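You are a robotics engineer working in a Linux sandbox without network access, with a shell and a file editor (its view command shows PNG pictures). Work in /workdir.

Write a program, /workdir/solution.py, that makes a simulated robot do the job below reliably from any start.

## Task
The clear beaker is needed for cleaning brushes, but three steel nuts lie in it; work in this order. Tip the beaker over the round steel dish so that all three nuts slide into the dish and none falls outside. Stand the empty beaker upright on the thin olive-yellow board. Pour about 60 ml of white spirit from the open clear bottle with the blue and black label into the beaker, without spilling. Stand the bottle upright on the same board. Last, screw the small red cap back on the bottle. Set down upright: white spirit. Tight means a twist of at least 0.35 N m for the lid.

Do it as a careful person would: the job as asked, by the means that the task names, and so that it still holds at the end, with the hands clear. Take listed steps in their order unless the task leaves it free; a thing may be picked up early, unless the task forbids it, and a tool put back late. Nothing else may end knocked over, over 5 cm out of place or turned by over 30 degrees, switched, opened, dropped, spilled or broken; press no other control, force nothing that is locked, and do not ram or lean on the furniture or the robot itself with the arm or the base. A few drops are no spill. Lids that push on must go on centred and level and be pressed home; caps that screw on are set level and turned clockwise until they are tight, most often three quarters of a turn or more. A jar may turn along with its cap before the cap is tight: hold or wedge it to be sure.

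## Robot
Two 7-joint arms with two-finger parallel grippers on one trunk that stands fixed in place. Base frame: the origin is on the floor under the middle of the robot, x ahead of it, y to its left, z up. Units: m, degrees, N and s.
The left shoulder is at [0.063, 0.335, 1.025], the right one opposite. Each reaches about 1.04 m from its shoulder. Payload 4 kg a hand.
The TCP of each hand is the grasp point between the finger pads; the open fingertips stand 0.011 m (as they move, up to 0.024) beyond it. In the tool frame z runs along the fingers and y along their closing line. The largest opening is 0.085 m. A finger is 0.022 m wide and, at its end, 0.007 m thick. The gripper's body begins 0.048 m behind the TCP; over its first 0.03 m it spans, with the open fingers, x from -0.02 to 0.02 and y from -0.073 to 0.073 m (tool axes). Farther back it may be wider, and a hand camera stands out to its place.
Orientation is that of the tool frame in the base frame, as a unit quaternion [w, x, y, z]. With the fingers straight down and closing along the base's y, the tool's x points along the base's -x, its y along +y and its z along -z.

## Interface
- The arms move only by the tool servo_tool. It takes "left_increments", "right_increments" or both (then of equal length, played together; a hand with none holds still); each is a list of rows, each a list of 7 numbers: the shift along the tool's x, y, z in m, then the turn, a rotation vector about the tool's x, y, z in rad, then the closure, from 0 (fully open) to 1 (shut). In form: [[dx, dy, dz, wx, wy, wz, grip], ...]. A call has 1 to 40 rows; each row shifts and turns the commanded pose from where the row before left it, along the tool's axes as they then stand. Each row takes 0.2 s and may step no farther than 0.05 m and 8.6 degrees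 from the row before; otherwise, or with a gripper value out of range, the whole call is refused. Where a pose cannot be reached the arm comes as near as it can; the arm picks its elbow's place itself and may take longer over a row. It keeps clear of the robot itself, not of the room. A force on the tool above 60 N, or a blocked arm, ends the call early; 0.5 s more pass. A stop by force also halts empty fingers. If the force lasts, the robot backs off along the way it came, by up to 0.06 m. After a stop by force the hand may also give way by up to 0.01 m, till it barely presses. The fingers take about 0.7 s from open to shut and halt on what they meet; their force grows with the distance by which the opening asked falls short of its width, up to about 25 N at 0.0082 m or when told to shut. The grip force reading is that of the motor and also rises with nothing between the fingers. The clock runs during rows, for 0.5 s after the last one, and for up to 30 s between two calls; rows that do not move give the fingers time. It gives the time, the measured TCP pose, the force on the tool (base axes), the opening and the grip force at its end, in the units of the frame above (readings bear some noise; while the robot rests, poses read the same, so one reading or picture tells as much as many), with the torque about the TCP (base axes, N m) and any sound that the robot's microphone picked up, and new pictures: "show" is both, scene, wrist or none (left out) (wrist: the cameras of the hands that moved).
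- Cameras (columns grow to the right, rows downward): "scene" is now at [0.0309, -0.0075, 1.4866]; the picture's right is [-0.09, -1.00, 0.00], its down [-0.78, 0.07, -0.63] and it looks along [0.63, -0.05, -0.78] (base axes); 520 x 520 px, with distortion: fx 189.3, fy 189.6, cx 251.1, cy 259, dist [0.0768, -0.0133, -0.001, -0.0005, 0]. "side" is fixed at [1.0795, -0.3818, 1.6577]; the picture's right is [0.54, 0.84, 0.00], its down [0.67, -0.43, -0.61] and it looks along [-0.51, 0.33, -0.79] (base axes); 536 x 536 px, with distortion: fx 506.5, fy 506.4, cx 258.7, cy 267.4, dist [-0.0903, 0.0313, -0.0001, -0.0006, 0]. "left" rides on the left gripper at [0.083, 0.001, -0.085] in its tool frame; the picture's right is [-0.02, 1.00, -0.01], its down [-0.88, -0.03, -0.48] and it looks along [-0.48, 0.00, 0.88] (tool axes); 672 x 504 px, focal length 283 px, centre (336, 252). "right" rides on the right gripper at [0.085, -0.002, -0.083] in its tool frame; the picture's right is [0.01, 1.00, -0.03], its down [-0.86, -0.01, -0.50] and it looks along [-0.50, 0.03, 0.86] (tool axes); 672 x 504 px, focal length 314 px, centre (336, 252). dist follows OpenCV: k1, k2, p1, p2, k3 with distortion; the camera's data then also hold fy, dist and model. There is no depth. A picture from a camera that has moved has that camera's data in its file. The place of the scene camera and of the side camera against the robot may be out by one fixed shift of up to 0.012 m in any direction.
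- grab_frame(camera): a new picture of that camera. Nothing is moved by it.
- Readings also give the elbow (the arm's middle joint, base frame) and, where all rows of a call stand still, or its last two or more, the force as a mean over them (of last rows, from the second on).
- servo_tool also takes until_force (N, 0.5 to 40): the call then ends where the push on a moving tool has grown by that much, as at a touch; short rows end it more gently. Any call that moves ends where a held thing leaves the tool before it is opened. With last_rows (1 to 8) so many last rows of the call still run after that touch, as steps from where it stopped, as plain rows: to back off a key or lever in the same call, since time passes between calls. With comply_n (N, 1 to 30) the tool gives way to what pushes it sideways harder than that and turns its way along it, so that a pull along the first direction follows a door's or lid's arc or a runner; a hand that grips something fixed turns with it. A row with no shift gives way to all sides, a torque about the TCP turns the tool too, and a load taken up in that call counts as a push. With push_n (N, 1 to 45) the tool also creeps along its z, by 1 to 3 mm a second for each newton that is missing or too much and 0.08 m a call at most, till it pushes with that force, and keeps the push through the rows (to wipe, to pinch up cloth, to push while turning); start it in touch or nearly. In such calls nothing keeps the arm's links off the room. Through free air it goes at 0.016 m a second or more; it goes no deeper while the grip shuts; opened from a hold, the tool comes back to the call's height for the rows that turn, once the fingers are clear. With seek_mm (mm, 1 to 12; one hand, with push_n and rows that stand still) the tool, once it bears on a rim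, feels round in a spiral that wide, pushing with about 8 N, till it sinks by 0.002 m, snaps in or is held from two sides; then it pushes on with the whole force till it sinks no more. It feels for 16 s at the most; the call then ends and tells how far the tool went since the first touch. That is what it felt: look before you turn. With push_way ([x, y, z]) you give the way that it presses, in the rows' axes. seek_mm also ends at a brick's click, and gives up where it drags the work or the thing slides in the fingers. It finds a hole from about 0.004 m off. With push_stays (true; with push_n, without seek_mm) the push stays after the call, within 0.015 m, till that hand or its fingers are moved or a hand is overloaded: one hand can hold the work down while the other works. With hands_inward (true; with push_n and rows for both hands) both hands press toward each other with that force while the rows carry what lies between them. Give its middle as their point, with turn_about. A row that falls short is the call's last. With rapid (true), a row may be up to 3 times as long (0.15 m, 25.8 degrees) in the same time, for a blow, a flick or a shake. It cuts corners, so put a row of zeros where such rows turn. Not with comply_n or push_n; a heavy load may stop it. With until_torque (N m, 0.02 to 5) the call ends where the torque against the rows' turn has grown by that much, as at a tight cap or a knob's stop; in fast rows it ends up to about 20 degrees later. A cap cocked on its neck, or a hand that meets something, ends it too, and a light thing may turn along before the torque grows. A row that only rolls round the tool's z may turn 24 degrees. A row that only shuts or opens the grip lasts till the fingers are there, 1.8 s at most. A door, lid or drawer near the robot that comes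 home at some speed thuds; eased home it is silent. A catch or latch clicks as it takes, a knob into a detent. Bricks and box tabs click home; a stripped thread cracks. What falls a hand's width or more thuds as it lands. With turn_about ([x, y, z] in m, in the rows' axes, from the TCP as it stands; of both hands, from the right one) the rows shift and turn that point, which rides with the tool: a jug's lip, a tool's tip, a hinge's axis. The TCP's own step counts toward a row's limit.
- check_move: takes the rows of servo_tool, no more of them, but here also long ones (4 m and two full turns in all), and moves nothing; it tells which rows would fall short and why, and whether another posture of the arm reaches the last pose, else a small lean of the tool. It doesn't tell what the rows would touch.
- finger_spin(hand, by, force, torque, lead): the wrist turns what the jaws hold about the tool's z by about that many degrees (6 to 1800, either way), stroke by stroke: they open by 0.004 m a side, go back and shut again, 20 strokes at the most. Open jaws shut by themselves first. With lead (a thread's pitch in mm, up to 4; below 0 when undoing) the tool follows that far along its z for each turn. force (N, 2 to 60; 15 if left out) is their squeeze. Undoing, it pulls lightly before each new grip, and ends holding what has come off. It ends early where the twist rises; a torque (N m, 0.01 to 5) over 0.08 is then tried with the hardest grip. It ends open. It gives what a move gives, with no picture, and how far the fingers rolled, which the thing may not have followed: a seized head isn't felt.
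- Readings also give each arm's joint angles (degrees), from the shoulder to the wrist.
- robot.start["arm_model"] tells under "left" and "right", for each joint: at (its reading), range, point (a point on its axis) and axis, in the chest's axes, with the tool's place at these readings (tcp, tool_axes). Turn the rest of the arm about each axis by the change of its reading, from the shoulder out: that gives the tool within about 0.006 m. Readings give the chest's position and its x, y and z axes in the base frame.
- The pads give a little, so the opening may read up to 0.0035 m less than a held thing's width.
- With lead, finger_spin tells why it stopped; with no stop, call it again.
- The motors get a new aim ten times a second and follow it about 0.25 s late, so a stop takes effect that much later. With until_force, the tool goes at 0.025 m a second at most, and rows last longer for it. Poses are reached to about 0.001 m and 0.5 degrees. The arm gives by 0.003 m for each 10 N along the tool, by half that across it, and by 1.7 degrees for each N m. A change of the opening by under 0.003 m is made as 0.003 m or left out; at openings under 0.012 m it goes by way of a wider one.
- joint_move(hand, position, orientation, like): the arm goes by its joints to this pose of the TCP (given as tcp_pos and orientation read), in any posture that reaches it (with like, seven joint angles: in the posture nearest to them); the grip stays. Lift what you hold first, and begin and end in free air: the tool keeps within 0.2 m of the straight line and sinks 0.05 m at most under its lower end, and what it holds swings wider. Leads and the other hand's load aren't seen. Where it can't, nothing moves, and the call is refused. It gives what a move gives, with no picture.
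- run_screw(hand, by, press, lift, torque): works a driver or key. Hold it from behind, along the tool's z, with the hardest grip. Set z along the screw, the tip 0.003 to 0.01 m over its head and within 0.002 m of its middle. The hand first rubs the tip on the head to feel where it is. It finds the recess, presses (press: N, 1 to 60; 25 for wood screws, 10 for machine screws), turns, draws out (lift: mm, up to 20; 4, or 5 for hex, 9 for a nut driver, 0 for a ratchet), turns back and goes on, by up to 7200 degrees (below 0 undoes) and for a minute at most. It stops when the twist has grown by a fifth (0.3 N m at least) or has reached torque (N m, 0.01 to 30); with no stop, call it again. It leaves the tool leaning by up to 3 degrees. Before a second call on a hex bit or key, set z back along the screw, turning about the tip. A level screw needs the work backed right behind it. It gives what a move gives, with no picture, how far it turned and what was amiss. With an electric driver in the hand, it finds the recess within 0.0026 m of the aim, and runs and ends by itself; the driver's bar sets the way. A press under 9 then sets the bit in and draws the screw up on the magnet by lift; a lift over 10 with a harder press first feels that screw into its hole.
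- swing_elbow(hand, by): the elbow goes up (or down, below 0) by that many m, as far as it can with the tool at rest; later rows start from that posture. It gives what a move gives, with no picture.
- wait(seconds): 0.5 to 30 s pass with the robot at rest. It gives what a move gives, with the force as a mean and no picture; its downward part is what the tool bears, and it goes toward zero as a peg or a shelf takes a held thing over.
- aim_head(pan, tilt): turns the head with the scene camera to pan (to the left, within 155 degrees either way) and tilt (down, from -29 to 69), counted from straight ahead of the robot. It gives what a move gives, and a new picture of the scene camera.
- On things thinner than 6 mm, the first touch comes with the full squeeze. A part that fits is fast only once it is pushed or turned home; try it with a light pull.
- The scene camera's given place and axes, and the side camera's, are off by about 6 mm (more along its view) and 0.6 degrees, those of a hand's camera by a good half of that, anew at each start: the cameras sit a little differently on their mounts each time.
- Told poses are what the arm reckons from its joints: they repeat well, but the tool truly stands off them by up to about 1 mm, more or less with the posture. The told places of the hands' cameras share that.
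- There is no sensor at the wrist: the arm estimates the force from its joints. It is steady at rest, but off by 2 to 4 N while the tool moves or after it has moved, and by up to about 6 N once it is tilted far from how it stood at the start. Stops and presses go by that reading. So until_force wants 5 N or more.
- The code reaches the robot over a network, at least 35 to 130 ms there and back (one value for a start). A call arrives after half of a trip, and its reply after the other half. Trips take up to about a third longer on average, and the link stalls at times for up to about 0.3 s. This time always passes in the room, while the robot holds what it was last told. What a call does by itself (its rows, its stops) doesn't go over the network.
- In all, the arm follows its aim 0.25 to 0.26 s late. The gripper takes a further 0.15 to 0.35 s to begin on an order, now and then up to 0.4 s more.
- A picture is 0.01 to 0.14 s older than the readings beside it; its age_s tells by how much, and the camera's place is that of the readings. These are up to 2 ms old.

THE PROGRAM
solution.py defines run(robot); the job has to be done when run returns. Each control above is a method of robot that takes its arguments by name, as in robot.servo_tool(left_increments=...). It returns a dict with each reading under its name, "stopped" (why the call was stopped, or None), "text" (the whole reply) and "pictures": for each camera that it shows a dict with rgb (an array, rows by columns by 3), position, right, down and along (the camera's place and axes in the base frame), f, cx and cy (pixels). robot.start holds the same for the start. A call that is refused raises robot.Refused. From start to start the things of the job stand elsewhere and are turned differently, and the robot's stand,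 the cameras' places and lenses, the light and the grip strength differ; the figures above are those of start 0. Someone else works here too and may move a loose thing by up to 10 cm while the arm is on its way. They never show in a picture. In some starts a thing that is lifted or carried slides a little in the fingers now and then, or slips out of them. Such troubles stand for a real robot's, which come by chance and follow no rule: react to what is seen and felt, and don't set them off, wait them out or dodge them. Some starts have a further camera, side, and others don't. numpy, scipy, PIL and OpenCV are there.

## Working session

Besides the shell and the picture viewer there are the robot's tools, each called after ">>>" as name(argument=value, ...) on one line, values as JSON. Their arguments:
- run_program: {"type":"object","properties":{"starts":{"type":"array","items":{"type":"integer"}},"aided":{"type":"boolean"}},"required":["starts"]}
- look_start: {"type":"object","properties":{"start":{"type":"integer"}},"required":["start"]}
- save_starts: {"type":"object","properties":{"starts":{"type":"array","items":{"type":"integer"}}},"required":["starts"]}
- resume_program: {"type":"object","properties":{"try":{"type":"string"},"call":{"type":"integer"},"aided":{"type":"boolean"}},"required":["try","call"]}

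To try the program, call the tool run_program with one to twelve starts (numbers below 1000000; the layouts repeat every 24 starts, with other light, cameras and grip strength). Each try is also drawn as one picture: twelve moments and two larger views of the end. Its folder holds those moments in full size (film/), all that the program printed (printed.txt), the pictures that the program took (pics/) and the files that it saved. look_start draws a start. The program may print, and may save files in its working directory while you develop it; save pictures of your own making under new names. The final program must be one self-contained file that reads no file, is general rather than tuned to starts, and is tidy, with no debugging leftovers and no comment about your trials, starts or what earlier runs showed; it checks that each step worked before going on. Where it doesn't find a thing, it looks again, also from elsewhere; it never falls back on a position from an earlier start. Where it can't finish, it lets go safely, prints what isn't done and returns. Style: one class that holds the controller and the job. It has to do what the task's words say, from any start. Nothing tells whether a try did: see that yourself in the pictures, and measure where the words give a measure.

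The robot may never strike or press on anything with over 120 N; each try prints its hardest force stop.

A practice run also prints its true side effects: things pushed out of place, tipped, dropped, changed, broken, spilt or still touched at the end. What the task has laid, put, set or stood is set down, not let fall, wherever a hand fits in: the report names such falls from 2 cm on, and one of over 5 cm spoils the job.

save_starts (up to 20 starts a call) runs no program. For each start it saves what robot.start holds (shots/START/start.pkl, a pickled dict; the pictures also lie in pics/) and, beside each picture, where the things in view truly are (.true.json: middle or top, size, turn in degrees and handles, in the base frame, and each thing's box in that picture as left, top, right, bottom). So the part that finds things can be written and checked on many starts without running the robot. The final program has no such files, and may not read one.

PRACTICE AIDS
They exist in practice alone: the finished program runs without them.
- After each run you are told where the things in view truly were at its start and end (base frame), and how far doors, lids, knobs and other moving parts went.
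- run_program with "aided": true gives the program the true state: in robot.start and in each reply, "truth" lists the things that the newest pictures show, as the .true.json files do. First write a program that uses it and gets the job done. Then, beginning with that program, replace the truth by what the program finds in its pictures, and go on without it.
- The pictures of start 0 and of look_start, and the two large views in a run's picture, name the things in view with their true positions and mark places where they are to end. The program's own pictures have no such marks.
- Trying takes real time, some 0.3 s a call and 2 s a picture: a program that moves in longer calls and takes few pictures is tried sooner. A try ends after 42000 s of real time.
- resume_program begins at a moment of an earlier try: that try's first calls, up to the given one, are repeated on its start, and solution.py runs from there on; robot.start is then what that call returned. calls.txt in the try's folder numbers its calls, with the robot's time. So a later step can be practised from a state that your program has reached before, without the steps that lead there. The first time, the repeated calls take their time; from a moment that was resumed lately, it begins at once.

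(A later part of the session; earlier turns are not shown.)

```bash
cd /workdir && cat src/c_ctrl.py
```

```text
class Job:
    """The arms' controller, the perception and the steps of the job.

    A thing that isn't found raises LookupError, a move or grip that fails RuntimeError.
    """

    def __init__(self, robot):
        self.robot = robot
        self.now = robot.start
        model = robot.start["arm_model"]
        joints = np.array(model["left"]["point"] + [model["left"]["tcp"]])
        self.links = np.linalg.norm(np.diff(joints[1::2], axis=0), axis=1)
        chest = np.array(robot.start["chest position"])
        self.shoulder = {hand: chest + model[hand]["point"][1] for hand in HANDS}
        self.sense = {hand: -np.sign(model[hand]["axis"][0][2]) for hand in HANDS}
        self.goal = {hand: self.pose(hand) for hand in HANDS}
        self.opening = dict.fromkeys(HANDS, JAW_SPAN)
        self.load = dict.fromkeys(HANDS)
        self.mount_error = {hand: np.eye(4) for hand in HANDS}
        self.first_views = [self.view(hand, robot.start["pictures"][hand]) for hand in HANDS]
        self.white = {}
        self.outline = {name: [(colour, side, ring(*size)) for colour, side, *size in rings]
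                        for name, rings in RINGS.items()}
        self.bench = None
        self.back = None
        self.board = None
        self.at = {}
        self.missing = None
        self.tilt = 68.0
        self.amount = 0.0
        self.cap_home = None
        self.cap_pose = None
        self.stroke = None
        self.cap_grip = None

    # ---------------------------------------------------------------- controller

    def pose(self, hand):
        w, x, y, z = self.now[f"{hand}_orientation"]
        return frame(self.now[f"{hand}_tcp_pos"], Rotation.from_quat([x, y, z, w]).as_matrix())

    def rows(self, hand, poses):
        """Rows of servo_tool that lead from the commanded pose through these poses."""
        poses = np.concatenate([[self.goal[hand]], poses])
        steps = np.linalg.inv(poses[:-1]) @ poses[1:]
        closure = np.full(len(steps), np.clip(1 - self.opening[hand] / JAW_SPAN, 0, 1))
        turns = Rotation.from_matrix(steps[:, :3, :3]).as_rotvec()
        return np.column_stack([steps[:, :3, 3], turns, closure]).tolist()

    def servo(self, hand, poses, **options):
        """One call with a row for each pose. Tells whether it ran to its end."""
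        options[f"{hand}_increments"] = self.rows(hand, poses)
        self.now = self.robot.servo_tool(**options)
        short = any("out of reach" in key for key in self.now)
        self.goal[hand] = self.pose(hand) if short or self.now["stopped"] else poses[-1]
        if short and gap(self.goal[hand], poses[-1])[0] > 0.008:
            raise RuntimeError(f"the {hand} arm cannot reach far enough")
        return not self.now["stopped"]

    def move(self, hand, way, step=0.025, swing=6.0):
        """Follow a way through free air, starting and stopping gently."""
        way = [self.goal[hand], *way]
        marks = mileage(way, step, swing)
        ends = np.linspace(0, marks[-1], int(marks[-1] // 38) + 2)
        for begin, end in zip(ends, ends[1:]):
            count = int(np.ceil(end - begin)) + 2
            rank = np.arange(1, count + 1)
            progress = np.cumsum(np.minimum(3, np.minimum(rank, rank[::-1])))
            at = begin + (end - begin) * progress / progress[-1]
            if not self.servo(hand, between(way, marks, at)):
                raise RuntimeError(self.now["stopped"])

    def swing_to(self, hand, pose):
        """Go to a pose by the joints, which also unwinds the arm."""
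        x, y, z, w = Rotation.from_matrix(pose[:3, :3]).as_quat().tolist()
        try:
            self.now = self.robot.joint_move(
                hand=hand, position=pose[:3, 3].tolist(), orientation=[w, x, y, z],
                like=self.posture(hand, pose[None])[0][0].tolist())
        except self.robot.Refused:
            if self.back and self.cost(hand, dense([self.goal[hand], pose]), self.load[hand]) > 10:
                raise
            self.move(hand, [pose])
        self.goal[hand] = self.pose(hand) if self.now["stopped"] else pose
        if self.now["stopped"]:
            raise RuntimeError(self.now["stopped"])

    def lower(self, hand, depth, force=6.0):
        """Go down until something bears the hand or its load. Tells whether something did."""
        drops = np.arange(0.002, depth + 0.001, 0.002)
        poses = [shifted(self.goal[hand], -drop * UP) for drop in drops]
        return not self.servo(hand, poses, until_force=force)

    def jaws(self, hand, opening):
        """Ask for an opening; gives the opening and the grip force once they have settled."""
        self.opening[hand] = opening
        for _ in range(2):
            self.servo(hand, [self.goal[hand]] * 2)
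        return self.now[f"{hand}_grip_width"], self.now[f"{hand}_grip_force"]

    def squeeze(self, hand):
        """Grip the thin-walled bottle gently, but in one go: the jaws chatter at a light touch."""
        felt = self.jaws(hand, 2 * RADIUS["bottle"] - 0.0115)[1]
        if 5 < felt < 11:
            felt = self.jaws(hand, self.opening[hand] - 0.0031)[1]
        if felt < 6:
            raise RuntimeError("the bottle is not between the fingers")

    def pinch(self, hand, name):
        width, felt = self.jaws(hand, 0.0)
        if abs(width - 2 * RADIUS[name]) > 0.005 or felt < 6:
            raise RuntimeError(f"the {name} is not between the fingers")

    # ---------------------------------------------------------------- planning

    def posture(self, hand, poses):
        """Elbow-up joint angles along these poses, and the wrist's distance from the shoulder."""
        upper, fore, tool = self.links
        wrist = poses[:, :3, 3] - tool * poses[:, :3, 2] - self.shoulder[hand]
        reach = np.linalg.norm(wrist, axis=1)
        bend = np.arccos(np.clip((reach**2 - upper**2 - fore**2) / (2 * upper * fore), -1, 1))
        lean = (np.arccos(wrist[:, 2] / reach)
                - np.arctan2(fore * np.sin(bend), upper + fore * np.cos(bend)))
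        pan = np.radians(azimuth(wrist))
        forearm = Rotation.from_euler("ZYZ", np.c_[pan, lean + bend, np.full(len(pan), np.pi)])
        rest = forearm.inv().as_matrix() @ poses[:, :3, :3]
        side = -1 if rest[0, 0, 2] < rest[0, 2, 0] else 1
        roll = np.arctan2(side * rest[:, 1, 2], side * rest[:, 0, 2])
        flex = -side * np.arccos(np.clip(rest[:, 2, 2], -1, 1))
        spin = np.arctan2(side * rest[:, 2, 1], -side * rest[:, 2, 0])
        sense = self.sense[hand]
        joints = np.c_[-sense * pan, lean, 0 * pan, bend, sense * roll, flex, sense * spin]
        return np.degrees(joints), reach

    def forward(self, hand, joints):
        """Tool poses for rows of joint angles, good to about two centimetres."""
        sense = self.sense[hand]
        joints = joints * [-sense, 1, sense, 1, sense, 1, sense]
        rotation, position = Rotation.identity(), self.shoulder[hand]
        for index, length in enumerate(self.links):
            rotation *= Rotation.from_euler("ZY", joints[:, 2 * index:2 * index + 2], degrees=True)
            position = position + rotation.apply(length * UP)
        rotation *= Rotation.from_euler("Z", joints[:, 6:] + 180, degrees=True)
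        return np.array([frame(*pair) for pair in zip(position, rotation.as_matrix())])

    def body(self, hand, load):
        """Spheres round a hand and its load, in the tool frame."""
        spheres = HAND_SPHERES.copy()
        if load is None:
            return spheres
        own = LOAD_SPHERES[load.name]
        return np.vstack([spheres, np.c_[carried(load.seat, own[:, :3]), own[:, 3]]])

    def crowding(self, hand, poses, load=None, ignore=(), floor=0.016):
        """How far the hand and its load come too near to things, at the worst of these poses."""
        spheres = self.body(hand, load)
        points, radii = carried(poses, spheres[:, :3]), spheres[:, 3]
        height = points[..., 2] - radii - self.bench
        normal, limit = self.back
        lacks = [floor - height[:, :len(HAND_SPHERES)].min(), 0.005 - height.min(),
                 0.02 - (limit - points @ normal - radii).min()]
        for name, foot in self.at.items():
            if name not in ignore:
                out = np.linalg.norm(points[..., :2] - foot[:2], axis=-1) - RADIUS[name]
                over = points[..., 2] - foot[2] - HEIGHT[name]
                distance = (np.hypot(np.maximum(out, 0), np.maximum(over, 0))
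                            + np.minimum(np.maximum(out, over), 0))
                lacks.append(0.02 - (distance - radii).min())
        others = self.body(OTHER[hand], self.load[OTHER[hand]])
        centres = carried(self.goal[OTHER[hand]], others[:, :3])
        apart = np.linalg.norm(points[:, :, None] - centres, axis=-1)
        lacks.append(0.03 - (apart - radii[:, None] - others[:, 3]).min())
        return np.sum((np.maximum(lacks, 0) / 0.01) ** 2)

    def strain(self, hand, poses):
        """How near the arm comes to its joints' ends or to a straight wrist at these poses."""
        joints, reach = self.posture(hand, poses)
        roll, flex, spin = np.abs(np.unwrap(joints[:, 4:].T, period=360))
        lacks = [(0.29 - reach.min()) / 0.015, (reach.max() - 0.69) / 0.015,
                 (flex.max() - 103) / 5, (32 - flex.min()) / 12,
                 (roll.max() - 125) / 20, (spin.max() - 140) / 10]
        return np.sum(np.maximum(lacks, 0) ** 2)

    def cost(self, hand, way, load=None, **allowances):
        poses = np.asarray(way)
        return self.strain(hand, poses) + self.crowding(hand, poses, load, **allowances)

    def bearing(self, hand, point):
        return azimuth(point - self.shoulder[hand])

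    def travel(self, hand, pose):
        """Go to a pose by the joints, rising first and coming down last as far as is needed."""
        start, load = self.goal[hand], self.load[hand]
        now = np.array(self.now[f"{hand}_joint angles"])

        def price(rises):
            first, last = shifted(start, rises[0] * UP), shifted(pose, rises[1] * UP)
            arc = self.forward(hand, np.linspace(now, self.posture(hand, last[None])[0][0], 16))
            arc[:, :3, 3] += np.linspace((first - arc[0])[:3, 3], (last - arc[-1])[:3, 3], 16)
            ends = sum(self.cost(hand, dense(leg), load) for leg in ([start, first], [last, pose]))
            return ends + 2 * sum(rises) + 2 * self.crowding(hand, arc, load)

        before, after = min(product((0, 0.05, 0.12, 0.2, 0.3), repeat=2), key=price)
        if before:
            self.move(hand, [shifted(start, before * UP)])
        self.swing_to(hand, shifted(pose, after * UP))
        if after:
            self.move(hand, [pose])

    def route(self, hand, start, end):
        """The best way for carrying the hand's load upright between two poses."""
        outward = heading(self.bearing(hand, (start + end)[:3, 3] / 2))
        share = np.linspace(0, 1, 13)
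        plans = []
        for rise, bulge in product((0, 0.02, 0.05, 0.11), (0, 0.04, -0.04, 0.09, -0.09, -0.14)):
            middle = between([start, end], [0, 1], share)
            middle[:, :3, 3] += bulge * np.sin(np.pi * share)[:, None] * outward
            middle[:, 2, 3] = np.maximum(middle[:, 2, 3], end[2, 3] + rise)
            way = [start, *middle, end]
            price = self.cost(hand, dense(way), self.load[hand]) + 6 * rise + 2 * abs(bulge)
            plans.append((price, way))
        return cheapest(plans)

    def side_grasp(self, hand, name, foot, styles):
        """The best grasp from the side on a thing, among these (height, pitch) styles."""
        plans = []
        for (rank, (height, pitch)), skew in product(enumerate(styles), range(-60, 61, 10)):
            grasp = frame(foot + height * UP, aim(self.bearing(hand, foot) + skew, pitch))
            way = [grasp, backed(grasp, STAND_OFF / 2), backed(grasp, STAND_OFF),
                   self.overlook(grasp)]
            price = self.cost(hand, way, ignore=[name]) + (skew / 60) ** 2 + 0.3 * rank
            plans.append((price, grasp))
        return cheapest(plans)

    @staticmethod
    def overlook(grasp):
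        """A pose behind and above a side grasp, from which the camera sees the whole thing."""
        pose = backed(grasp, STAND_OFF + 0.03, 0.11)
        return turned(pose, pose[:3, 3], pose[:3, 1], -12)

    def upright(self, hand, foot, yaw):
        """Tool pose that holds the load upright on this spot, the fingers pointing to yaw."""
        tool = np.linalg.inv(self.load[hand].seat)
        return frame(foot, turn(UP, yaw - pointing(tool))) @ tool

    def tilted(self, hand, target, stage, side, yaw):
        """Tool pose that holds the load tilted toward a target, the fingers pointing to yaw.

        The stage is the tilt, the lip's height over the target and how far short of it the
        lip stays. The load leans to the azimuth side, counted from the fingers.
        """
        tilt, height, short = stage
        name, tool = self.load[hand].name, np.linalg.inv(self.load[hand].seat)
        lip = HEIGHT[name] * UP + MOUTH[name] * heading(0)
        tool = frame(-lip, turn(UP, -pointing(tool) - side)) @ tool
        tool = frame(-short * heading(0), turn([0, 1, 0], tilt)) @ tool
        return frame(target + height * UP, turn(UP, yaw - azimuth(tool[:3, 2]))) @ tool

    def tipping(self, hand, name, stages, sides):
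        """The best (side, yaw) for tipping the hand's load over a thing."""
        target, plans = self.at[name], []
        for (rank, side), skew in product(enumerate(sides), range(-50, 51, 10)):
            style = side, self.bearing(hand, target) + skew
            way = np.array([self.tilted(hand, target, stage, *style) for stage in stages])
            price = self.cost(hand, way, self.load[hand], ignore=[name]) + self.crowding(hand, way)
            plans.append((price + (skew / 60) ** 2 + 0.2 * rank, style, way))
        for _, style, way in sorted(plans, key=lambda plan: plan[0])[:12]:
            if self.reachable(hand, way):
                return style
        raise RuntimeError(f"the arm cannot tip its load over the {name}")

    def reachable(self, hand, way):
        """Ask the robot whether the arm can follow a way from where it is."""
        way = [self.goal[hand], *way]
        marks = mileage(way, 0.03, 10)
        rows = self.rows(hand, between(way, marks, np.linspace(0, marks[-1], 41)[1:]))
        reply = self.robot.check_move(**{f"{hand}_increments": rows})
        return not any("would fall short" in key for key in reply)
```

```bash
cd /workdir && cat src/d_see.py
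```

```text
    # ---------------------------------------------------------------- cameras

    def view(self, hand, picture):
        axes = np.column_stack([picture["right"], picture["down"], picture["along"]])
        return SimpleNamespace(
            hand=hand, rgb=picture["rgb"].astype(np.float32), tints={}, focal=picture["f"],
            centre=np.array([picture["cx"], picture["cy"]]) - 0.5, tool=self.pose(hand),
            mount=np.linalg.inv(self.pose(hand)) @ frame(picture["position"], axes))

    def look(self, hand):
        return self.view(hand, self.robot.grab_frame(camera=hand)["pictures"][hand])

    def camera(self, view):
        return view.tool @ self.mount_error[view.hand] @ view.mount

    def project(self, view, points):
        camera = self.camera(view)
        local = (points - camera[:3, 3]) @ camera[:3, :3]
        return view.centre + view.focal * local[..., :2] / np.maximum(local[..., 2:], 1e-3)

    def cast(self, view, pixels, height):
        """Where the rays through these pixels meet a level plane."""
        camera = self.camera(view)
        rays = np.c_[(pixels - view.centre) / view.focal, np.ones(len(pixels))] @ camera[:3, :3].T
        return camera[:3, 3] + rays * (height - camera[2, 3]) / rays[:, 2:]

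    def tinted(self, view, colour):
        if colour not in view.tints:
            view.tints[colour] = tint(view.rgb / self.white[view.hand], colour)
        return view.tints[colour]

    def sample(self, view, colour, points):
        return lookup(self.tinted(view, colour), self.project(view, points))

    def votes(self, views, colour, points, strength=0.5):
        """In how many of the views each of these points has a colour."""
        return sum(self.sample(view, colour, points) > strength for view in views)

    def around(self, view, colour, curves, reach):
        """A colour's strength about this far left, right, ahead and behind along some curves."""
        pixels = self.project(view, curves)
        distance = np.linalg.norm(curves - self.camera(view)[:3, 3], axis=-1, keepdims=True)
        ahead = unit(np.gradient(pixels, axis=-2)) * (1.2 + reach * view.focal / distance)
        left = ahead[..., ::-1] * [1, -1]
        return [lookup(self.tinted(view, colour), pixels + offset)
                for offset in (left, -left, ahead, -ahead)]

    def balance(self, views):
        """Take the bench's colour as each camera's white."""
        points = lattice(np.arange(0.6, 0.85, 0.01), np.arange(-0.3, 0.6, 0.01), self.bench)
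        for hand in HANDS:
            seen = [lookup(view.rgb, self.project(view, points))
                    for view in views if view.hand == hand]
            self.white[hand] = np.nanmedian(seen, axis=(0, 1, 2))

    def find_mount(self, views):
        """Find how far a camera is shifted on its hand by where it sees the open fingers."""
        rgb = np.exp(np.mean([np.log(view.rgb + 1) for view in views], axis=0))
        still = SimpleNamespace(**{**vars(views[0]), "rgb": rgb, "tints": {}, "tool": np.eye(4)})
        ends = np.concatenate([PAD_EDGES, PAD_EDGES[:, ::-1] * [1, -1, 1]])
        edges = np.linspace(ends[:, 0], ends[:, 1], 8, axis=1)

        def score(shifts, coarse):
            curves = edges - shifts[:, None, None]
            left, right, *_ = self.around(still, "dark", curves, 0.001 * coarse)
            return np.nan_to_num(left - right).mean(axis=(1, 2))

        self.mount_error[still.hand][:3, 3] += search(score, [0.014] * 3, [0.002] * 3)[0]

    def matches(self, views):
        """Pairs of views, with the pixels at which both show the same stains of the bench."""
        points = lattice(np.arange(0.45, 1, 0.0015), np.arange(-0.55, 0.75, 0.0015), self.bench)
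        seeds = np.float32(np.mgrid[20:850:16, 20:350:16].reshape(2, -1).T)
        maps = []
        for view in views:
            grey = np.nan_to_num(self.sample(view, "dark", points), nan=-9)
            plain = (np.abs(grey) < 0.7) & (self.sample(view, "olive", points) < 0.5)
            grain = blurred(grey, 1.2) - blurred(grey, 5)
            grain /= np.sqrt(blurred(grain**2, 9)) + 1e-4
            maps.append((view, np.uint8(np.clip(128 + 40 * grain, 0, 255)),
                         lookup(cv2.blur(np.float32(plain), (35, 35)), seeds) > 0.99))
        for (first, one, plain), (second, other, also_plain) in combinations(maps, 2):
            here = seeds[plain & also_plain]
            if len(here) > 5:
                there, found, error = cv2.calcOpticalFlowPyrLK(
                    one, other, here, None, winSize=(31, 31), maxLevel=2)
                places = np.array([lookup(points, here), lookup(points, there)])
                good = (found[:, 0] > 0) & (error[:, 0] < 22) & np.isfinite(places[1, :, 0])
                yield [(view, self.project(view, place[good]))
                       for view, place in zip((first, second), places)]

    def calibrate(self, views):
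        """Find how the cameras truly sit on the hands, and the bench's height."""
        def agreement(height):
            grid = lattice(np.arange(0.4, 1, 0.005), np.arange(-0.6, 0.7, 0.005), height)
            votes = self.votes(views, "olive", grid)
            return np.sum(votes**3) / (np.sum(votes) + 1)

        def misfit(values):
            self.bench = values[6]
            for hand, twist in zip(HANDS, values[:6].reshape(2, 3)):
                self.mount_error[hand][:3, :3] = Rotation.from_rotvec(twist).as_matrix()
            gaps = [np.subtract(*(self.cast(*side, self.bench)[:, :2] for side in pair)).ravel()
                    for pair in pairs]
            return np.concatenate([*gaps, 0.15 * values[:6]])

        heights = np.arange(0.66, 0.86, 0.005)
        self.bench = heights.mean()
        self.balance(views)
        for hand in HANDS:
            self.find_mount([view for view in views if view.hand == hand])
        self.bench = max(heights, key=agreement)
        values = np.append(np.zeros(6), self.bench)
        for _ in range(2):
            pairs = list(self.matches(views))
            values = least_squares(misfit, values, loss="cauchy", f_scale=0.001).x
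            misfit(values)

    # ---------------------------------------------------------------- finding things

    def likeness(self, views, name, poses, slack):
        """How much of a thing's outline each view shows, for each of these poses of it."""
        scores = []
        for view, (colour, side, curve) in product(views, self.outline[name]):
            curves, reach = carried(poses, curve), slack + (0.0018 if side == "on" else 0.0003)
            left, right, ahead, behind = self.around(view, colour, curves, reach)
            if side == "on":
                contrast = np.minimum(ahead, behind) - np.maximum(left, right)
            elif side == "beside":
                contrast = np.abs(left - right) - np.abs(ahead - behind)
            else:
                outward = curves - curves.mean(axis=1, keepdims=True)
                near = np.sum(outward * (self.camera(view)[:3, 3] - curves), axis=-1) > 0
                sign = np.where(near == (side == "above"), 1, -1)
                contrast = sign * (left - right) - np.abs(ahead - behind)
            scores.append(np.tanh(np.fmax(contrast, 0) / CONTRAST[colour]).mean(axis=-1))
        return np.reshape(scores, (len(views), -1, len(poses))).mean(axis=1)

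    def locate(self, views, name, pose, spans):
        """Shift a thing from a pose to where the views show it; also gives each view's score."""
        sight = np.mean([unit(pose[:3, 3] + self.outline[name][-1][2].mean(axis=0)
                              - self.camera(view)[:3, 3]) for view in views], axis=0)
        axes = np.array([pose[:3, 0], pose[:3, 1], unit(sight)])

        def score(offsets, coarse):
            shifts = offsets @ axes
            seen = self.likeness(views, name, shifted(pose, shifts), 0.002 * coarse)
            return np.sum(seen**2, axis=0) - 0.02 * (shifts[:, 2] / 0.005) ** 2

        pose = shifted(pose, search(score, [*spans, 0], [0.004] * 3)[0] @ axes)
        return pose[:3, 3], self.likeness(views, name, pose[None], 0.0003)[:, 0]

    def find_back(self, views):
        """The front of the green machine limits how far the hands may reach."""
        grid = lattice(np.arange(0.6, 1.25, 0.005), np.arange(-0.3, 0.9, 0.005), self.bench)
        points = grid[cv2.medianBlur(np.uint8(self.votes(views, "green", grid) >= 2), 5) > 0]
        if not len(points):
            raise LookupError("the back of the bench is not in sight")
        depths = points @ heading(np.arange(-16, 17)).T
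        fronts = np.percentile(depths, 0.3, axis=0)
        best = np.argmax(np.sum(depths < fronts + 0.015, axis=0))
        self.back = heading(best - 16), fronts[best] - 0.045

    def find_board(self, views):
        """Fit a rectangle round the olive patch on the bench that is most like the board."""
        top, (normal, limit) = self.bench + BOARD_SIZE[2], self.back
        grid = lattice(np.arange(0.35, 1.05, 0.0015), np.arange(-0.55, 0.4, 0.0015), top)
        boxes = []
        for strength in (0.3, 0.55, 0.85):
            votes = self.votes(views, "olive", grid, strength) * (grid @ normal < limit + 0.03)
            count, labels, stats, _ = cv2.connectedComponentsWithStats(
                cv2.medianBlur(np.uint8(votes >= max(2, votes.max() / 2)), 7))
            boxes += [cv2.minAreaRect(np.float32(1000 * grid[labels == label][:, :2]))
                      for label in range(1, count) if stats[label, cv2.CC_STAT_AREA] > 8000]
        misfits = [np.abs(np.sort(box[1]) / 1000 - BOARD_SIZE[:2]).max() for box in boxes]
        if min(misfits, default=1) > 0.03:
            raise LookupError("the board is not in sight")
        box = boxes[np.argmin(misfits)]
        middle, sides = np.array(box[:2]) / 1000
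        self.board = SimpleNamespace(middle=np.append(middle, top), length=max(sides),
                                     width=min(sides), axis=heading(box[2] + 90 * np.argmax(sides)))
        corners = np.c_[cv2.boxPoints(box) / 1000 - middle, np.zeros(4)]
        self.outline["board"] = [("olive", "beside", np.linspace(start, end, 14)[1:-1])
                                 for start, end in zip(corners, np.roll(corners, 1, axis=0))]

    def lookout(self, hand, index=0, focus=None):
        """A pose from which a hand overlooks the bench, or looks at one place on it."""
        place, yaw, pitch = LOOKOUTS[hand][index]
        if focus is not None:
            sight = unit(focus - place)
            yaw = np.clip(azimuth(sight), -55, 55)
            pitch = np.clip(np.degrees(np.arcsin(-sight[2])) - 15, 20, 55)
        return frame(place, aim(yaw, pitch))

    def look_around(self, focus=None):
        """Views from all lookouts of the free hands."""
        free, views = [hand for hand in LOOKOUTS if self.load[hand] is None], []
        go = self.swing_to if self.back is None else self.travel
        for hand in free:
            go(hand, self.lookout(hand))
        for hand, index in product(free, (1, 2, 0)):
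            go(hand, self.lookout(hand, index, focus))
            views.append(self.look(hand))
        return views

    def find(self, name, views, near=None):
        """Search for a thing near a place, or else all over the bench."""
        if name == "board":
            self.find_board(views)
            return
        middle, spans = ([0.7, 0.05], (0.26, 0.62)) if near is None else (near[:2], (0.2, 0.2))
        place, scores = self.locate(views, name, frame([*middle, self.bench]), spans)
        if name == "cap":
            self.cap_pose = self.cap_lie(views, place)
            scores = self.likeness(views, name, self.cap_pose[None], 0.0003)[:, 0]
        if np.sort(scores)[-2] < 0.25:
            raise LookupError(f"the {name} is not in sight")
        self.at[name] = place

    def cap_lie(self, views, place):
        """The pose of the cap at a place: upright, upside down or on its side."""
        def poses(offsets):
            rotations = turn(UP, offsets[:, 2]) @ turn([0, 1, 0], tilt)
            middles = (place + offsets) * [1, 1, 0] + (self.bench + rest) * UP
            return frame(middles, rotations) @ frame(-half * UP)

        def score(offsets, coarse):
            return np.sum(self.likeness(views, "cap", poses(offsets), 0.002 * coarse) ** 2, axis=0)

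        def hollowness(view, end):
            facing = unit(end[:3, 3] - self.camera(view)[:3, 3]) @ end[:3, 2]
            rings = carried(end, np.array([ring(0.0148, 0), ring(0.008, 0)]))
            rim, middle = np.median(lookup(view.rgb, self.project(view, rings))[..., 0], axis=1)
            return max(facing - 0.3, 0) * np.nan_to_num(0.87 - middle / (rim + 1))

        half, fits = HEIGHT["cap"] / 2, []
        for tilt, rest in ((0, half), (90, RADIUS["cap"])):
            offset, seen = search(score, [0.012, 0.012, tilt], [0.004, 0.004, 15])
            fits.append((-seen, poses(offset[None])[0]))
        pose = cheapest(fits)
        ends = pose, pose @ frame(2 * half * UP, turn([0, 1, 0], 180))
        return max(ends, key=lambda end: sum(hollowness(view, end) for view in views))

    def survey(self):
        """Find the bench and all things; look again from elsewhere for what isn't seen."""
        views = self.first_views + self.look_around()
        self.calibrate(views)
        self.find_back(views)
        for name in ("board", *RADIUS):
            try:
                self.find(name, views)
            except LookupError:
                self.find(name, [view for side in (-0.3, 0.4)
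                                 for view in self.look_around(np.array([0.7, side, self.bench]))])
        self.cap_home = self.at["cap"].copy()

    def find_missing(self):
        name, place = self.missing
        views = self.look_around(place)
        try:
            self.find(name, views, place)
        except LookupError:
            self.find(name, views + self.look_around())
        self.missing = None

    def spotted(self, name, place, views):
        """Where a thing is that should be at this place. The last view is the newest.

        No other place nearby may look much more like it. The dish is seen past the beaker in
        the hand, whose rim looks alike, so it is judged by its own outline alone.
        """
        found, scores = self.locate(views, name, frame(place), (0.008, 0.008))
        if name == "dish":
            rim = self.sample(views[-1], "dark", found + ring(RADIUS[name], HEIGHT[name]))
            needed = 0.4 * np.isfinite(rim).mean()
        else:
            rival, (its_score,) = self.locate(views[-1:], name, frame(place), (0.11, 0.11))
            needed = 0.7 * its_score if np.linalg.norm(rival - found) > 0.01 else 0
        if scores[-1] < max(needed, 0.12):
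            self.missing = name, place
            raise LookupError(f"the {name} is not where it was")
        return found if len(views) > 1 or np.linalg.norm(found - place) > 0.005 else place

    def track(self, name, views):
        self.at[name] = self.spotted(name, self.at[name], views)

    def find_neck(self, views, pose):
        """How far the bottle's neck is from where it would be with the bottle in this pose."""
        place, scores = self.locate(views, "neck", pose, (0.016, 0.016))
        if scores.max() < 0.06:
            raise LookupError("the bottle's neck is not in sight")
        return place - pose[:3, 3]

    def follow_neck(self, view):
        """Note how far the tilted bottle has turned between the finger pads."""
        load, tool = self.load["right"], self.pose("right")
        sweep = np.cross([0, 1, 0], carried(load.seat, CAP_SEAT * UP)[0])
        drift = self.find_neck([view], tool @ load.seat) @ tool[:3, :3] @ unit(sweep)
        if abs(drift) > 0.005:
            angle = np.degrees(drift / np.linalg.norm(sweep))
            load.seat = turned(load.seat, np.zeros(3), [0, 1, 0], angle)

    def check_load(self, hand):
        """Make sure that the load is still held. Tells how far it has slid since the last look."""
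        load, view, width = self.load[hand], self.look(hand), self.now[f"{hand}_grip_width"]
        squash = (width + 0.0025) / (2 * RADIUS["bottle"]) if load.name == "bottle" else 1
        tool = view.tool @ np.diag([1, squash, 1, 1])
        axes = np.array([load.seat[:3, 2], np.cross([0, 1, 0], load.seat[:3, 2])])

        def score(slips, coarse):
            poses = tool @ shifted(load.seat, slips @ axes)
            seen = self.likeness([view], load.name, poses, 0.0015 * coarse + 0.0003)[0]
            return seen * np.exp(-np.sum((slips / [0.08, 0.02]) ** 2, axis=1))

        slip, seen = search(score, [0.042, 0.009], [0.003, 0.003])
        if seen < 0.07 or width < 1.5 * RADIUS[load.name]:
            raise RuntimeError(f"the {load.name} has slipped from the fingers")
        if seen < 1.25 * search(score, [0, 0], [0.0007, 0.0007])[1]:
            slip = np.zeros(2)
        load.seat, load.slid = shifted(load.seat, slip @ axes), load.slid + slip
        return np.linalg.norm(slip)

    def beaker_is_empty(self):
        view = self.look("left")
        places = lattice(*[np.arange(-25, 26) / 1000] * 2, 0)
        places = places[np.linalg.norm(places, axis=-1) < 0.025]
        poses = view.tool @ self.load["left"].seat @ frame(places)
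        return self.likeness([view], "nut", poses, 0.0003).max() < 0.46

    def gauge(self, view):
        """The millilitres in the beaker, and how bluish its bottom is.

        The first drops lay a bluish film on the olive board; more liquid shows as a pale band
        on the beaker's front wall, whose wavy top is followed column by column.
        """
        foot, pitch = self.at["beaker"], 0.0003
        front = azimuth(self.camera(view)[:3, 3] - foot) + np.arange(-55, 55, 0.5)
        wall = foot + 0.033 * heading(front) + np.arange(-35, 200)[:, None, None] * pitch * UP
        colours = np.log(np.nan_to_num(lookup(view.rgb, self.project(view, wall))) + 8)
        haze = np.mean(colours[50:150] @ [-1, 0, 1])
        pale = cv2.morphologyEx(blurred(colours @ [0.25, 0.25, 0.5], 2), cv2.MORPH_OPEN,
                                np.ones((9, 25)))
        rises = pale[8:70] - pale[:62]
        upward = np.argmax(rises, axis=0) + np.arange(10, 170)[:, None]
        dimmest = np.minimum.accumulate(np.take_along_axis(pale, upward, axis=0))
        falls = dimmest[:-8] - dimmest[8:]
        banded = np.minimum(rises.max(axis=0), falls.max(axis=0)) > 0.07
        if banded.mean() < 0.4:
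            return 0.0, haze
        depths = (np.argmax(falls, axis=0)[banded] + 10) * pitch
        return ML_PER_METRE * np.percentile(depths, [30, 50, 70]).mean(), haze

    def contents(self):
        """The gauge's mean over a few pictures, which evens out the sloshing."""
        return np.mean([self.gauge(self.look("left")) for _ in range(3)], axis=0)
```

```bash
cd /workdir && cat src/e_job.py
```

```text
    # ---------------------------------------------------------------- handling

    def approach(self, hand, name, styles):
        """Bring the open fingers round a standing thing, watching it on the way."""
        grasp = self.side_grasp(hand, name, self.at[name], styles)
        grip, views = shifted(grasp, -self.at[name]), []
        self.travel(hand, self.overlook(grasp))
        for way, step in (([(STAND_OFF + 0.015, 0.03), (STAND_OFF, 0)], 0.025),
                          ([(STAND_OFF - 0.012, 0), (0, 0)], 0.012)):
            views.append(self.look(hand))
            self.track(name, views)
            grasp = shifted(grip, self.at[name])
            self.move(hand, [backed(grasp, *offsets) for offsets in way], step=step)

    def withdraw(self, hand):
        """Open the fingers and take them from round a thing: up if they point down, else back."""
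        grasp = self.goal[hand]
        if grasp[2, 2] < -0.6:
            self.jaws(hand, max(self.opening[hand], 0.062))
            self.move(hand, [shifted(grasp, 0.06 * UP)], step=0.015)
            self.jaws(hand, JAW_SPAN)
        else:
            self.jaws(hand, JAW_SPAN)
            self.move(hand, [backed(grasp, STAND_OFF), self.overlook(grasp)], step=0.018)

    def close_on(self, hand, name):
        if name == "bottle":
            self.squeeze(hand)
        else:
            self.pinch(hand, name)
        across = self.goal[hand][:3, 1]
        self.at[name] += across * (across @ (self.pose(hand)[:3, 3] - self.at[name]))

    def lift(self, hand, name):
        """Grip the thing between the fingers and raise it a little."""
        self.close_on(hand, name)
        origin = frame(self.at.pop(name))
        self.load[hand] = SimpleNamespace(name=name, origin=origin, slid=0.0, way_back=[],
                                          seat=np.linalg.inv(self.pose(hand)) @ origin)
        self.guide(hand, [shifted(origin, CARRY_HEIGHT * UP)], step=0.01)

    def guide(self, hand, way, step=0.02):
        """Move the load through these poses of its own, and make up for a slide in the fingers."""
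        load = self.load[hand]
        self.move(hand, way @ np.linalg.inv(load.seat), step=step, swing=5)
        if self.check_load(hand):
            self.move(hand, way[-1:] @ np.linalg.inv(load.seat), step=0.01)

    def carry(self, hand, pose):
        """Carry the load upright to where this tool pose would hold it, looking at it often."""
        way = dense(self.route(hand, self.goal[hand], pose)) @ self.load[hand].seat
        for part in np.array_split(way, len(way) // 7 + 1):
            self.guide(hand, part)

    def take(self, hand, name, styles):
        if self.load[hand] is None:
            self.approach(hand, name, styles)
            self.lift(hand, name)

    def set_down(self, hand):
        """Lower the load from its carrying height till it stands, and let go of it."""
        if not (self.lower(hand, CARRY_HEIGHT - 0.014, force=15) or self.lower(hand, 0.07)):
            raise RuntimeError("nothing bears the load")
        load, self.load[hand] = self.load[hand], None
        self.at[load.name] = (self.pose(hand) @ load.seat)[:3, 3]
        self.jaws(hand, JAW_SPAN)

    def put_back(self, hand):
        load = self.load[hand]
        self.carry(hand, shifted(load.origin, CARRY_HEIGHT * UP) @ np.linalg.inv(load.seat))
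        self.set_down(hand)
        self.withdraw(hand)

    def spot(self, name):
        """Where on the board a thing is to stand; the bottle gets the end that is handier."""
        ends = [self.board.middle + side * (self.board.length / 2 - 0.054) * self.board.axis
                for side in (-1, 1)]
        shun = self.shoulder["right"] if name == "beaker" else self.at["beaker"]
        return max(ends, key=lambda end: np.linalg.norm(end - shun))

    def on_board(self, name):
        offset = self.at[name] - self.board.middle
        along, across = abs(offset @ self.board.axis), abs(offset @ np.cross(UP, self.board.axis))
        return max(along - self.board.length / 2, across - self.board.width / 2) < -0.035

    def put_on_board(self, hand):
        name, plans = self.load[hand].name, []
        spot = self.spot(name)
        for skew in range(-60, 61, 10):
            pose = self.upright(hand, spot, self.bearing(hand, spot) + skew)
            way = [backed(pose, share * STAND_OFF) for share in (0, 0.5, 1)]
            plans.append((self.cost(hand, way) + (skew / 60) ** 2, pose))
        self.carry(hand, shifted(cheapest(plans), (CARRY_HEIGHT - BOARD_SIZE[2]) * UP))
        self.board.middle = self.spotted("board", self.board.middle, [self.look(OTHER[hand])])
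        drift = (self.spot(name) - spot) * [1, 1, 0]
        if np.linalg.norm(drift) > 0.008:
            self.carry(hand, shifted(self.goal[hand], drift))
        self.set_down(hand)
        self.move(hand, [backed(self.goal[hand], STAND_OFF, 0.002)], step=0.015)
        self.track(name, [self.look(hand)])
        self.move(hand, [backed(self.goal[hand], 0.02, 0.03)])
        if not self.on_board(name):
            raise RuntimeError(f"the {name} does not stand on the board")

    def bring_over(self, hand, name, stages, sides):
        """Carry the load to a receiver and tilt it to 60 degrees; gives the style of tipping."""
        def check_grip():
            if self.slid_far(hand):
                raise RuntimeError(f"the {load.name} has slid too far in the fingers")

        load = self.load[hand]
        check_grip()
        style = self.tipping(hand, name, stages, sides)
        self.carry(hand, self.tilted(hand, self.at[name], stages[0], *style))
        check_grip()
        self.track(name, [self.look("left")])
        way = [self.tilted(hand, self.at[name], stage, *style)
               for stage in stages if stage[0] <= 60] @ load.seat
        load.way_back = way[::-1]
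        self.guide(hand, way)
        check_grip()
        self.spotted(name, self.at[name], [self.look("left")])
        return style

    def slid_far(self, hand):
        return np.linalg.norm(self.load[hand].slid) > 0.003 + HEIGHT[self.load[hand].name] / 11

    def straighten(self, hand):
        """Take a tilted load back upright by the way that it came."""
        load = self.load[hand]
        cosine = (self.goal[hand] @ load.seat)[2, 2]
        way, load.way_back = [pose for pose in load.way_back if pose[2, 2] > cosine + 0.01], []
        if way:
            self.guide(hand, way)

    # ---------------------------------------------------------------- the beaker

    def empty_beaker(self):
        self.take("left", "beaker", BEAKER_GRASPS)
        style = self.bring_over("left", "dish", TIP_STAGES, (50, -50, 60, -60, 40, -40))
        way = [self.tilted("left", self.at["dish"], stage, *style) for stage in TIP_STAGES]
        self.move("left", way[3:5], swing=5)
        self.move("left", way[5:], swing=2)
        self.now = self.robot.wait(seconds=0.5)
        self.move("left", way[:1:-1], step=0.02)
        self.straighten("left")
        if not self.beaker_is_empty():
            raise RuntimeError("a nut is still in the beaker")

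    def stand_beaker(self):
        self.take("left", "beaker", BEAKER_GRASPS)
        self.put_on_board("left")

    # ---------------------------------------------------------------- the white spirit

    def watch_beaker(self):
        """Put the left camera where it sees the beaker's wall and the bottle's mouth."""
        foot, plans = self.at["beaker"], []
        for skew in range(-40, 21, 10):
            pose = backed(frame(foot, aim(self.bearing("left", foot) + skew, 5)), 0.10, 0.075)
            plans.append((self.cost("left", [pose]) + ((skew + 10) / 40) ** 2, pose))
        self.travel("left", cheapest(plans))
        self.track("beaker", [self.look("left")])

    def meter(self, pose_at):
        """Tilt the bottle on in steps till the dose, with what is on its way, has run."""
        readings, limit, wet = [], POUR_STAGES[-1, 0], False
        while self.tilt < limit:
            readings.append((self.now["clock"], *self.contents()))
            seconds, gain, _ = np.subtract(readings[-1], readings[-3:][0])
            _, amount, haze = readings[-1]
            if not wet and (amount > 0 or haze - readings[0][2] > 0.04):
                limit, wet = min(limit, self.tilt + 5.5), True
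            flow = np.clip(gain / max(seconds, 1), 0.5, 14)
            time_left = (DOSE - amount) / flow - AFTERFLOW_TIME
            if time_left < 0.9:
                time.sleep(max(time_left, 0))
                return
            if time_left < 2.5:
                self.now = self.robot.wait(seconds=0.5)
                continue
            if wet:
                tilts = [self.tilt + (0.7 if amount < 0.75 * DOSE else 0.35)]
            else:
                self.follow_neck(self.look("left"))
                tilts = [self.tilt + 0.75, self.tilt + 1.5]
            if not self.servo("right", [pose_at(tilt) for tilt in tilts]):
                raise RuntimeError(self.now["stopped"])
            self.tilt = tilts[-1]

    def pour(self):
        self.watch_beaker()
        self.take("right", "bottle", BOTTLE_GRASPS)
        style = self.bring_over("right", "beaker", POUR_STAGES, (70, 80, 60, 50))

        def pose_at(tilt):
            stage = [np.interp(tilt, POUR_STAGES[:, 0], column) for column in POUR_STAGES.T]
            return self.tilted("right", self.at["beaker"], stage, *style)

        for _ in range(3):
            self.follow_neck(self.look("left"))
            self.move("right", [pose_at(self.tilt)], step=0.008, swing=2)
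            try:
                self.meter(pose_at)
            finally:
                self.servo("right", [pose_at(self.tilt - back) for back in (4, 9, 13, 15)])
                self.tilt -= 2
            self.now = self.robot.wait(seconds=0.5)
            self.amount = self.contents()[0]
            if not 0 < self.amount < DOSE - 5:
                break
        self.straighten("right")

    def stand_bottle(self):
        self.travel("left", self.lookout("left", 1))
        self.take("right", "bottle", BOTTLE_GRASPS)
        self.put_on_board("right")

    # ---------------------------------------------------------------- the cap

    def topple_plan(self):
        """A way (there, on with the cap, away) for giving a fallen cap a quarter turn.

        The side of the cap that the fingers point to comes to lie below. A cap on its side whose
        open end faces the robot is righted by way of lying upside down.
        """
        half, top = HEIGHT["cap"] / 2, self.cap_pose[:3, 2]
        middle, plans = self.cap_pose[:3, 3] + half * top, []
        on_side = abs(top[2]) < 0.5
        before, after = (RADIUS["cap"], half) if on_side else (half, RADIUS["cap"])
        yaws = azimuth(top) + np.arange(0, 360, 180 if on_side else 20)
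        for yaw, swivel, spot in product(yaws, range(-90, 91, 30), (self.cap_home, middle)):
            tips = middle + (after - 0.0085) * heading(yaw) - (before - 0.0105) * UP
            grasp = frame(tips, aim(yaw, 38)) @ frame(-0.022 * UP)
            steep, end = (turned(grasp, middle, heading(yaw + 90), angle) for angle in (52, 90))
            across = frame([*spot[:2], self.bench + after], turn(UP, swivel)) @ frame(-middle)
            way = [shifted(pose, rise * UP) for pose, rise in (
                (steep, 0.06), (grasp, 0.04), (grasp, 0), (grasp, 0.02), (steep, 0.025),
                (across @ steep, 0.025), (across @ end, 0.02), (across @ end, 0.001),
                (across @ end, 0.045), (across @ steep, 0.06))]
            price = self.cost("right", dense(way), ignore=["cap"], floor=0)
            detour = abs(swivel) / 90 + (spot is middle) + 25 * max(top @ heading(yaw), 0)
            plans.append((price + detour, way))
        way = cheapest(plans)
        return way[:3], way[3:8], way[8:]

    def topple_cap(self):
        there, on, away = self.topple_plan()
        self.travel("right", there[0])
        if not self.reachable("right", there + on + away):
            raise RuntimeError("the arm cannot turn the cap over")
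        self.missing = "cap", self.at["cap"]
        self.opening["right"] = 0.062
        self.move("right", there, step=0.012)
        self.pinch("right", "cap")
        self.move("right", on, step=0.008)
        self.jaws("right", 0.05)
        self.move("right", away, step=0.012)
        self.jaws("right", JAW_SPAN)
        self.find_missing()

    def cap_plan(self):
        """The best grasp on the cap, and the yaws at which a stroke begins and ends."""
        cap, neck, plans = self.at["cap"], self.at["bottle"] + CAP_SEAT * UP, []
        for rank, (pitch, stroke) in enumerate(CAP_GRASPS):
            sine, cosine = np.sin(np.radians(pitch)), np.cos(np.radians(pitch))
            tool = frame([-0.012 * cosine, 0, 0.004 + 0.023 * sine + 0.011 * cosine], aim(0, pitch))
            picks, strokes = [], []
            for skew in range(-90, 91, 15):
                grasp = frame(cap, turn(UP, self.bearing("right", cap) + skew)) @ tool
                way = [grasp, shifted(grasp, 0.05 * UP), shifted(grasp, 0.11 * UP)]
                picks.append((self.cost("right", way, ignore=["cap"], floor=0) + (skew / 90) ** 2,
                              grasp))
                yaws = self.bearing("right", neck) + skew + np.linspace(stroke, -stroke, 5) / 2
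                way = [frame(neck, turn(UP, yaw)) @ tool for yaw in yaws]
                way = self.beside_neck(way[0]) + way
                strokes.append((self.cost("right", way, ignore=["bottle"]) + (skew / 90) ** 2,
                                yaws[[0, -1]]))
            pick, swing = (min(each, key=lambda plan: plan[0]) for each in (picks, strokes))
            plans.append((pick[0] + swing[0] + 0.3 * rank, (pick[1], swing[1])))
        return cheapest(plans)

    @staticmethod
    def beside_neck(seated):
        """Two poses over that of the seated cap, from which the cap does not hide the neck."""
        behind = backed(seated, 0.01 + 0.05 * seated[2, 0], 0.055)
        return [shifted(behind, side * behind[:3, 1]) for side in (0.03, -0.03)]

    def take_cap(self):
        grasp, self.stroke = self.cap_plan()
        grip, views = shifted(grasp, -self.at["cap"]), []
        self.travel("right", shifted(grasp, 0.11 * UP))
        self.opening["right"] = 0.062
        for heights, step in (([0.03], 0.02), ([0.02, 0], 0.008)):
            views.append(self.look("right"))
            self.track("cap", views)
            grasp = shifted(grip, self.at["cap"])
            self.move("right", [shifted(grasp, height * UP) for height in heights], step=step)
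        self.track("cap", views + [self.look("right")])
        self.lift("right", "cap")

    def seat_cap(self):
        """Set the cap level on the neck, whose place is taken from two views beside it."""
        def over(clearance):
            foot = self.at["bottle"] + (CAP_SEAT + clearance) * UP
            return self.upright("right", foot, self.stroke[0])

        def seated():
            return abs(self.pose("right")[2, 3] - over(0)[2, 3]) < 0.008

        self.travel("right", over(0.055))
        for _ in range(4):
            self.check_load("right")
            views = []
            for pose in self.beside_neck(over(0)):
                self.move("right", [pose])
                views.append(self.look("right"))
            self.at["bottle"] += self.find_neck(views, frame(self.at["bottle"]))
            self.move("right", [over(0.045), over(0.024)], step=0.012)
            if self.lower("right", 0.034, force=7):
                if not seated():
                    down = self.goal["right"][:3, :3].T @ -UP
                    self.servo("right", [self.goal["right"]] * 2, push_n=7, seek_mm=4,
                               push_way=down.tolist())
                    self.goal["right"] = self.pose("right")
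                if seated():
                    cap = (self.goal["right"] @ self.load["right"].seat)[:3, 3]
                    self.at["bottle"][:2], self.load["right"] = cap[:2], None
                    self.cap_grip = shifted(self.goal["right"], -self.at["bottle"])
                    return
            self.move("right", [over(0.055)], step=0.01)
        self.put_back("right")
        self.missing = "cap", self.at["cap"]
        raise RuntimeError("the cap does not go on the neck")

    def twist(self, angle, **options):
        """Turn the right hand about the neck, following the thread."""
        angles = np.linspace(0, angle, int(abs(angle) / 6) + 2)[1:]
        poses = [shifted(turned(self.goal["right"], self.at["bottle"], UP, each),
                         each / 360 * 0.003 * UP) for each in angles]
        self.servo("right", poses, **options)

    def screw_cap(self):
        """Turn the cap stroke by stroke till the hands have twice felt that it is tight."""
        def torque():
            return (self.now["right_wrist_torque"][2] - 2 * self.now["left_wrist_torque"][2]) / 3

        begin, end = self.stroke
        parts, felt = int(np.ceil((begin - end) / 45)), 0
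        for _ in range(int(900 / (begin - end))):
            idle = torque()
            for _ in range(parts):
                self.twist((end - begin) / parts, until_torque=1.2)
                felt += torque() - idle > TIGHT
                if felt == 2:
                    return
            self.jaws("right", 0.048)
            self.twist((begin - pointing(self.goal["right"]) + 90) % 360 - 90)
            self.pinch("right", "cap")
        raise RuntimeError("the cap does not get tight")

    def cap_bottle(self):
        for _ in range(5):
            if self.cap_pose[2, 2] < 0.5:
                self.topple_cap()
        if self.load["right"] is None:
            self.travel("right", self.lookout("right"))
        self.approach("left", "bottle", STEADYING_GRASPS)
        self.close_on("left", "bottle")
        if self.cap_grip is None:
            if self.load["right"] is None:
                self.take_cap()
            self.seat_cap()
        else:
            self.travel("right", shifted(self.cap_grip, self.at["bottle"] + 0.06 * UP))
            self.move("right", [shifted(self.cap_grip, self.at["bottle"])], step=0.012)
            self.pinch("right", "cap")
        self.screw_cap()
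        self.withdraw("right")
        self.withdraw("left")

    # ---------------------------------------------------------------- the whole job

    def step_back(self):
        """Take the hands clear and see that both things still stand on the board."""
        self.travel("right", self.lookout("right", 0, self.board.middle))
        self.travel("left", self.lookout("left", 0, self.board.middle))
        views = [self.look(hand) for hand in HANDS]
        for name in ("beaker", "bottle"):
            self.at[name], scores = self.locate(views, name, frame(self.at[name]), (0.016, 0.016))
            if scores.max() < 0.2 or not self.on_board(name):
                raise RuntimeError(f"the {name} is no longer seen on the board")

    def recover(self):
        """After a mishap: right the loads, free the hands and find what has gone astray."""
        for hand in reversed(HANDS):
            load = self.load[hand]
            if load is not None and self.holds(hand):
                self.straighten(hand)
                continue
            if load is not None:
                place = np.append((self.pose(hand) @ load.seat)[:2, 3], self.bench)
                self.at[load.name], self.missing, self.load[hand] = place, (load.name, place), None
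            hemmed_in = self.back and self.crowding(hand, self.goal[hand][None])
            if hemmed_in or self.opening[hand] < JAW_SPAN:
                self.withdraw(hand)
        for hand in HANDS:
            if self.load[hand] is not None and (self.missing or self.slid_far(hand)):
                self.put_back(hand)
        if self.missing:
            self.find_missing()

    def holds(self, hand):
        width, felt = self.jaws(hand, self.opening[hand])
        return felt > 5 and width > 1.5 * RADIUS[self.load[hand].name]

    def attempt(self, what, action, *arguments):
        """Carry out an action; tells whether it worked."""
        try:
            action(*arguments)
        except (LookupError, RuntimeError, ValueError, self.robot.Refused) as trouble:
            print(f"Could not {what}: {trouble}")
            return False
        return True

    def run(self):
        plan = [("find the things", self.survey),
                ("tip the nuts into the dish", self.empty_beaker),
                ("stand the beaker on the board", self.stand_beaker),
                ("pour 60 ml of white spirit", self.pour),
                ("stand the bottle on the board", self.stand_bottle),
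                ("screw the cap on", self.cap_bottle),
                ("check the result", self.step_back)]
        steps, mishaps = plan, 0
        while steps and mishaps < 7:
            if self.attempt(*steps[0]):
                steps, mishaps = steps[1:], 0
                continue
            mishaps += 1
            if not any(self.attempt("recover", self.recover) for _ in range(3)):
                break
        for hand in HANDS:
            if self.load[hand] is not None:
                self.attempt("put the load back", self.put_back, hand)
        undone = [what for what, action in plan if (what, action) in steps
                  or action == self.pour and abs(self.amount - DOSE) > DOSE / 6]
        print(f"The beaker holds about {self.amount:.0f} ml.")
        print("Not done: " + "; ".join(undone) if undone else "The job is done.")


def run(robot):
    Job(robot).run()
```

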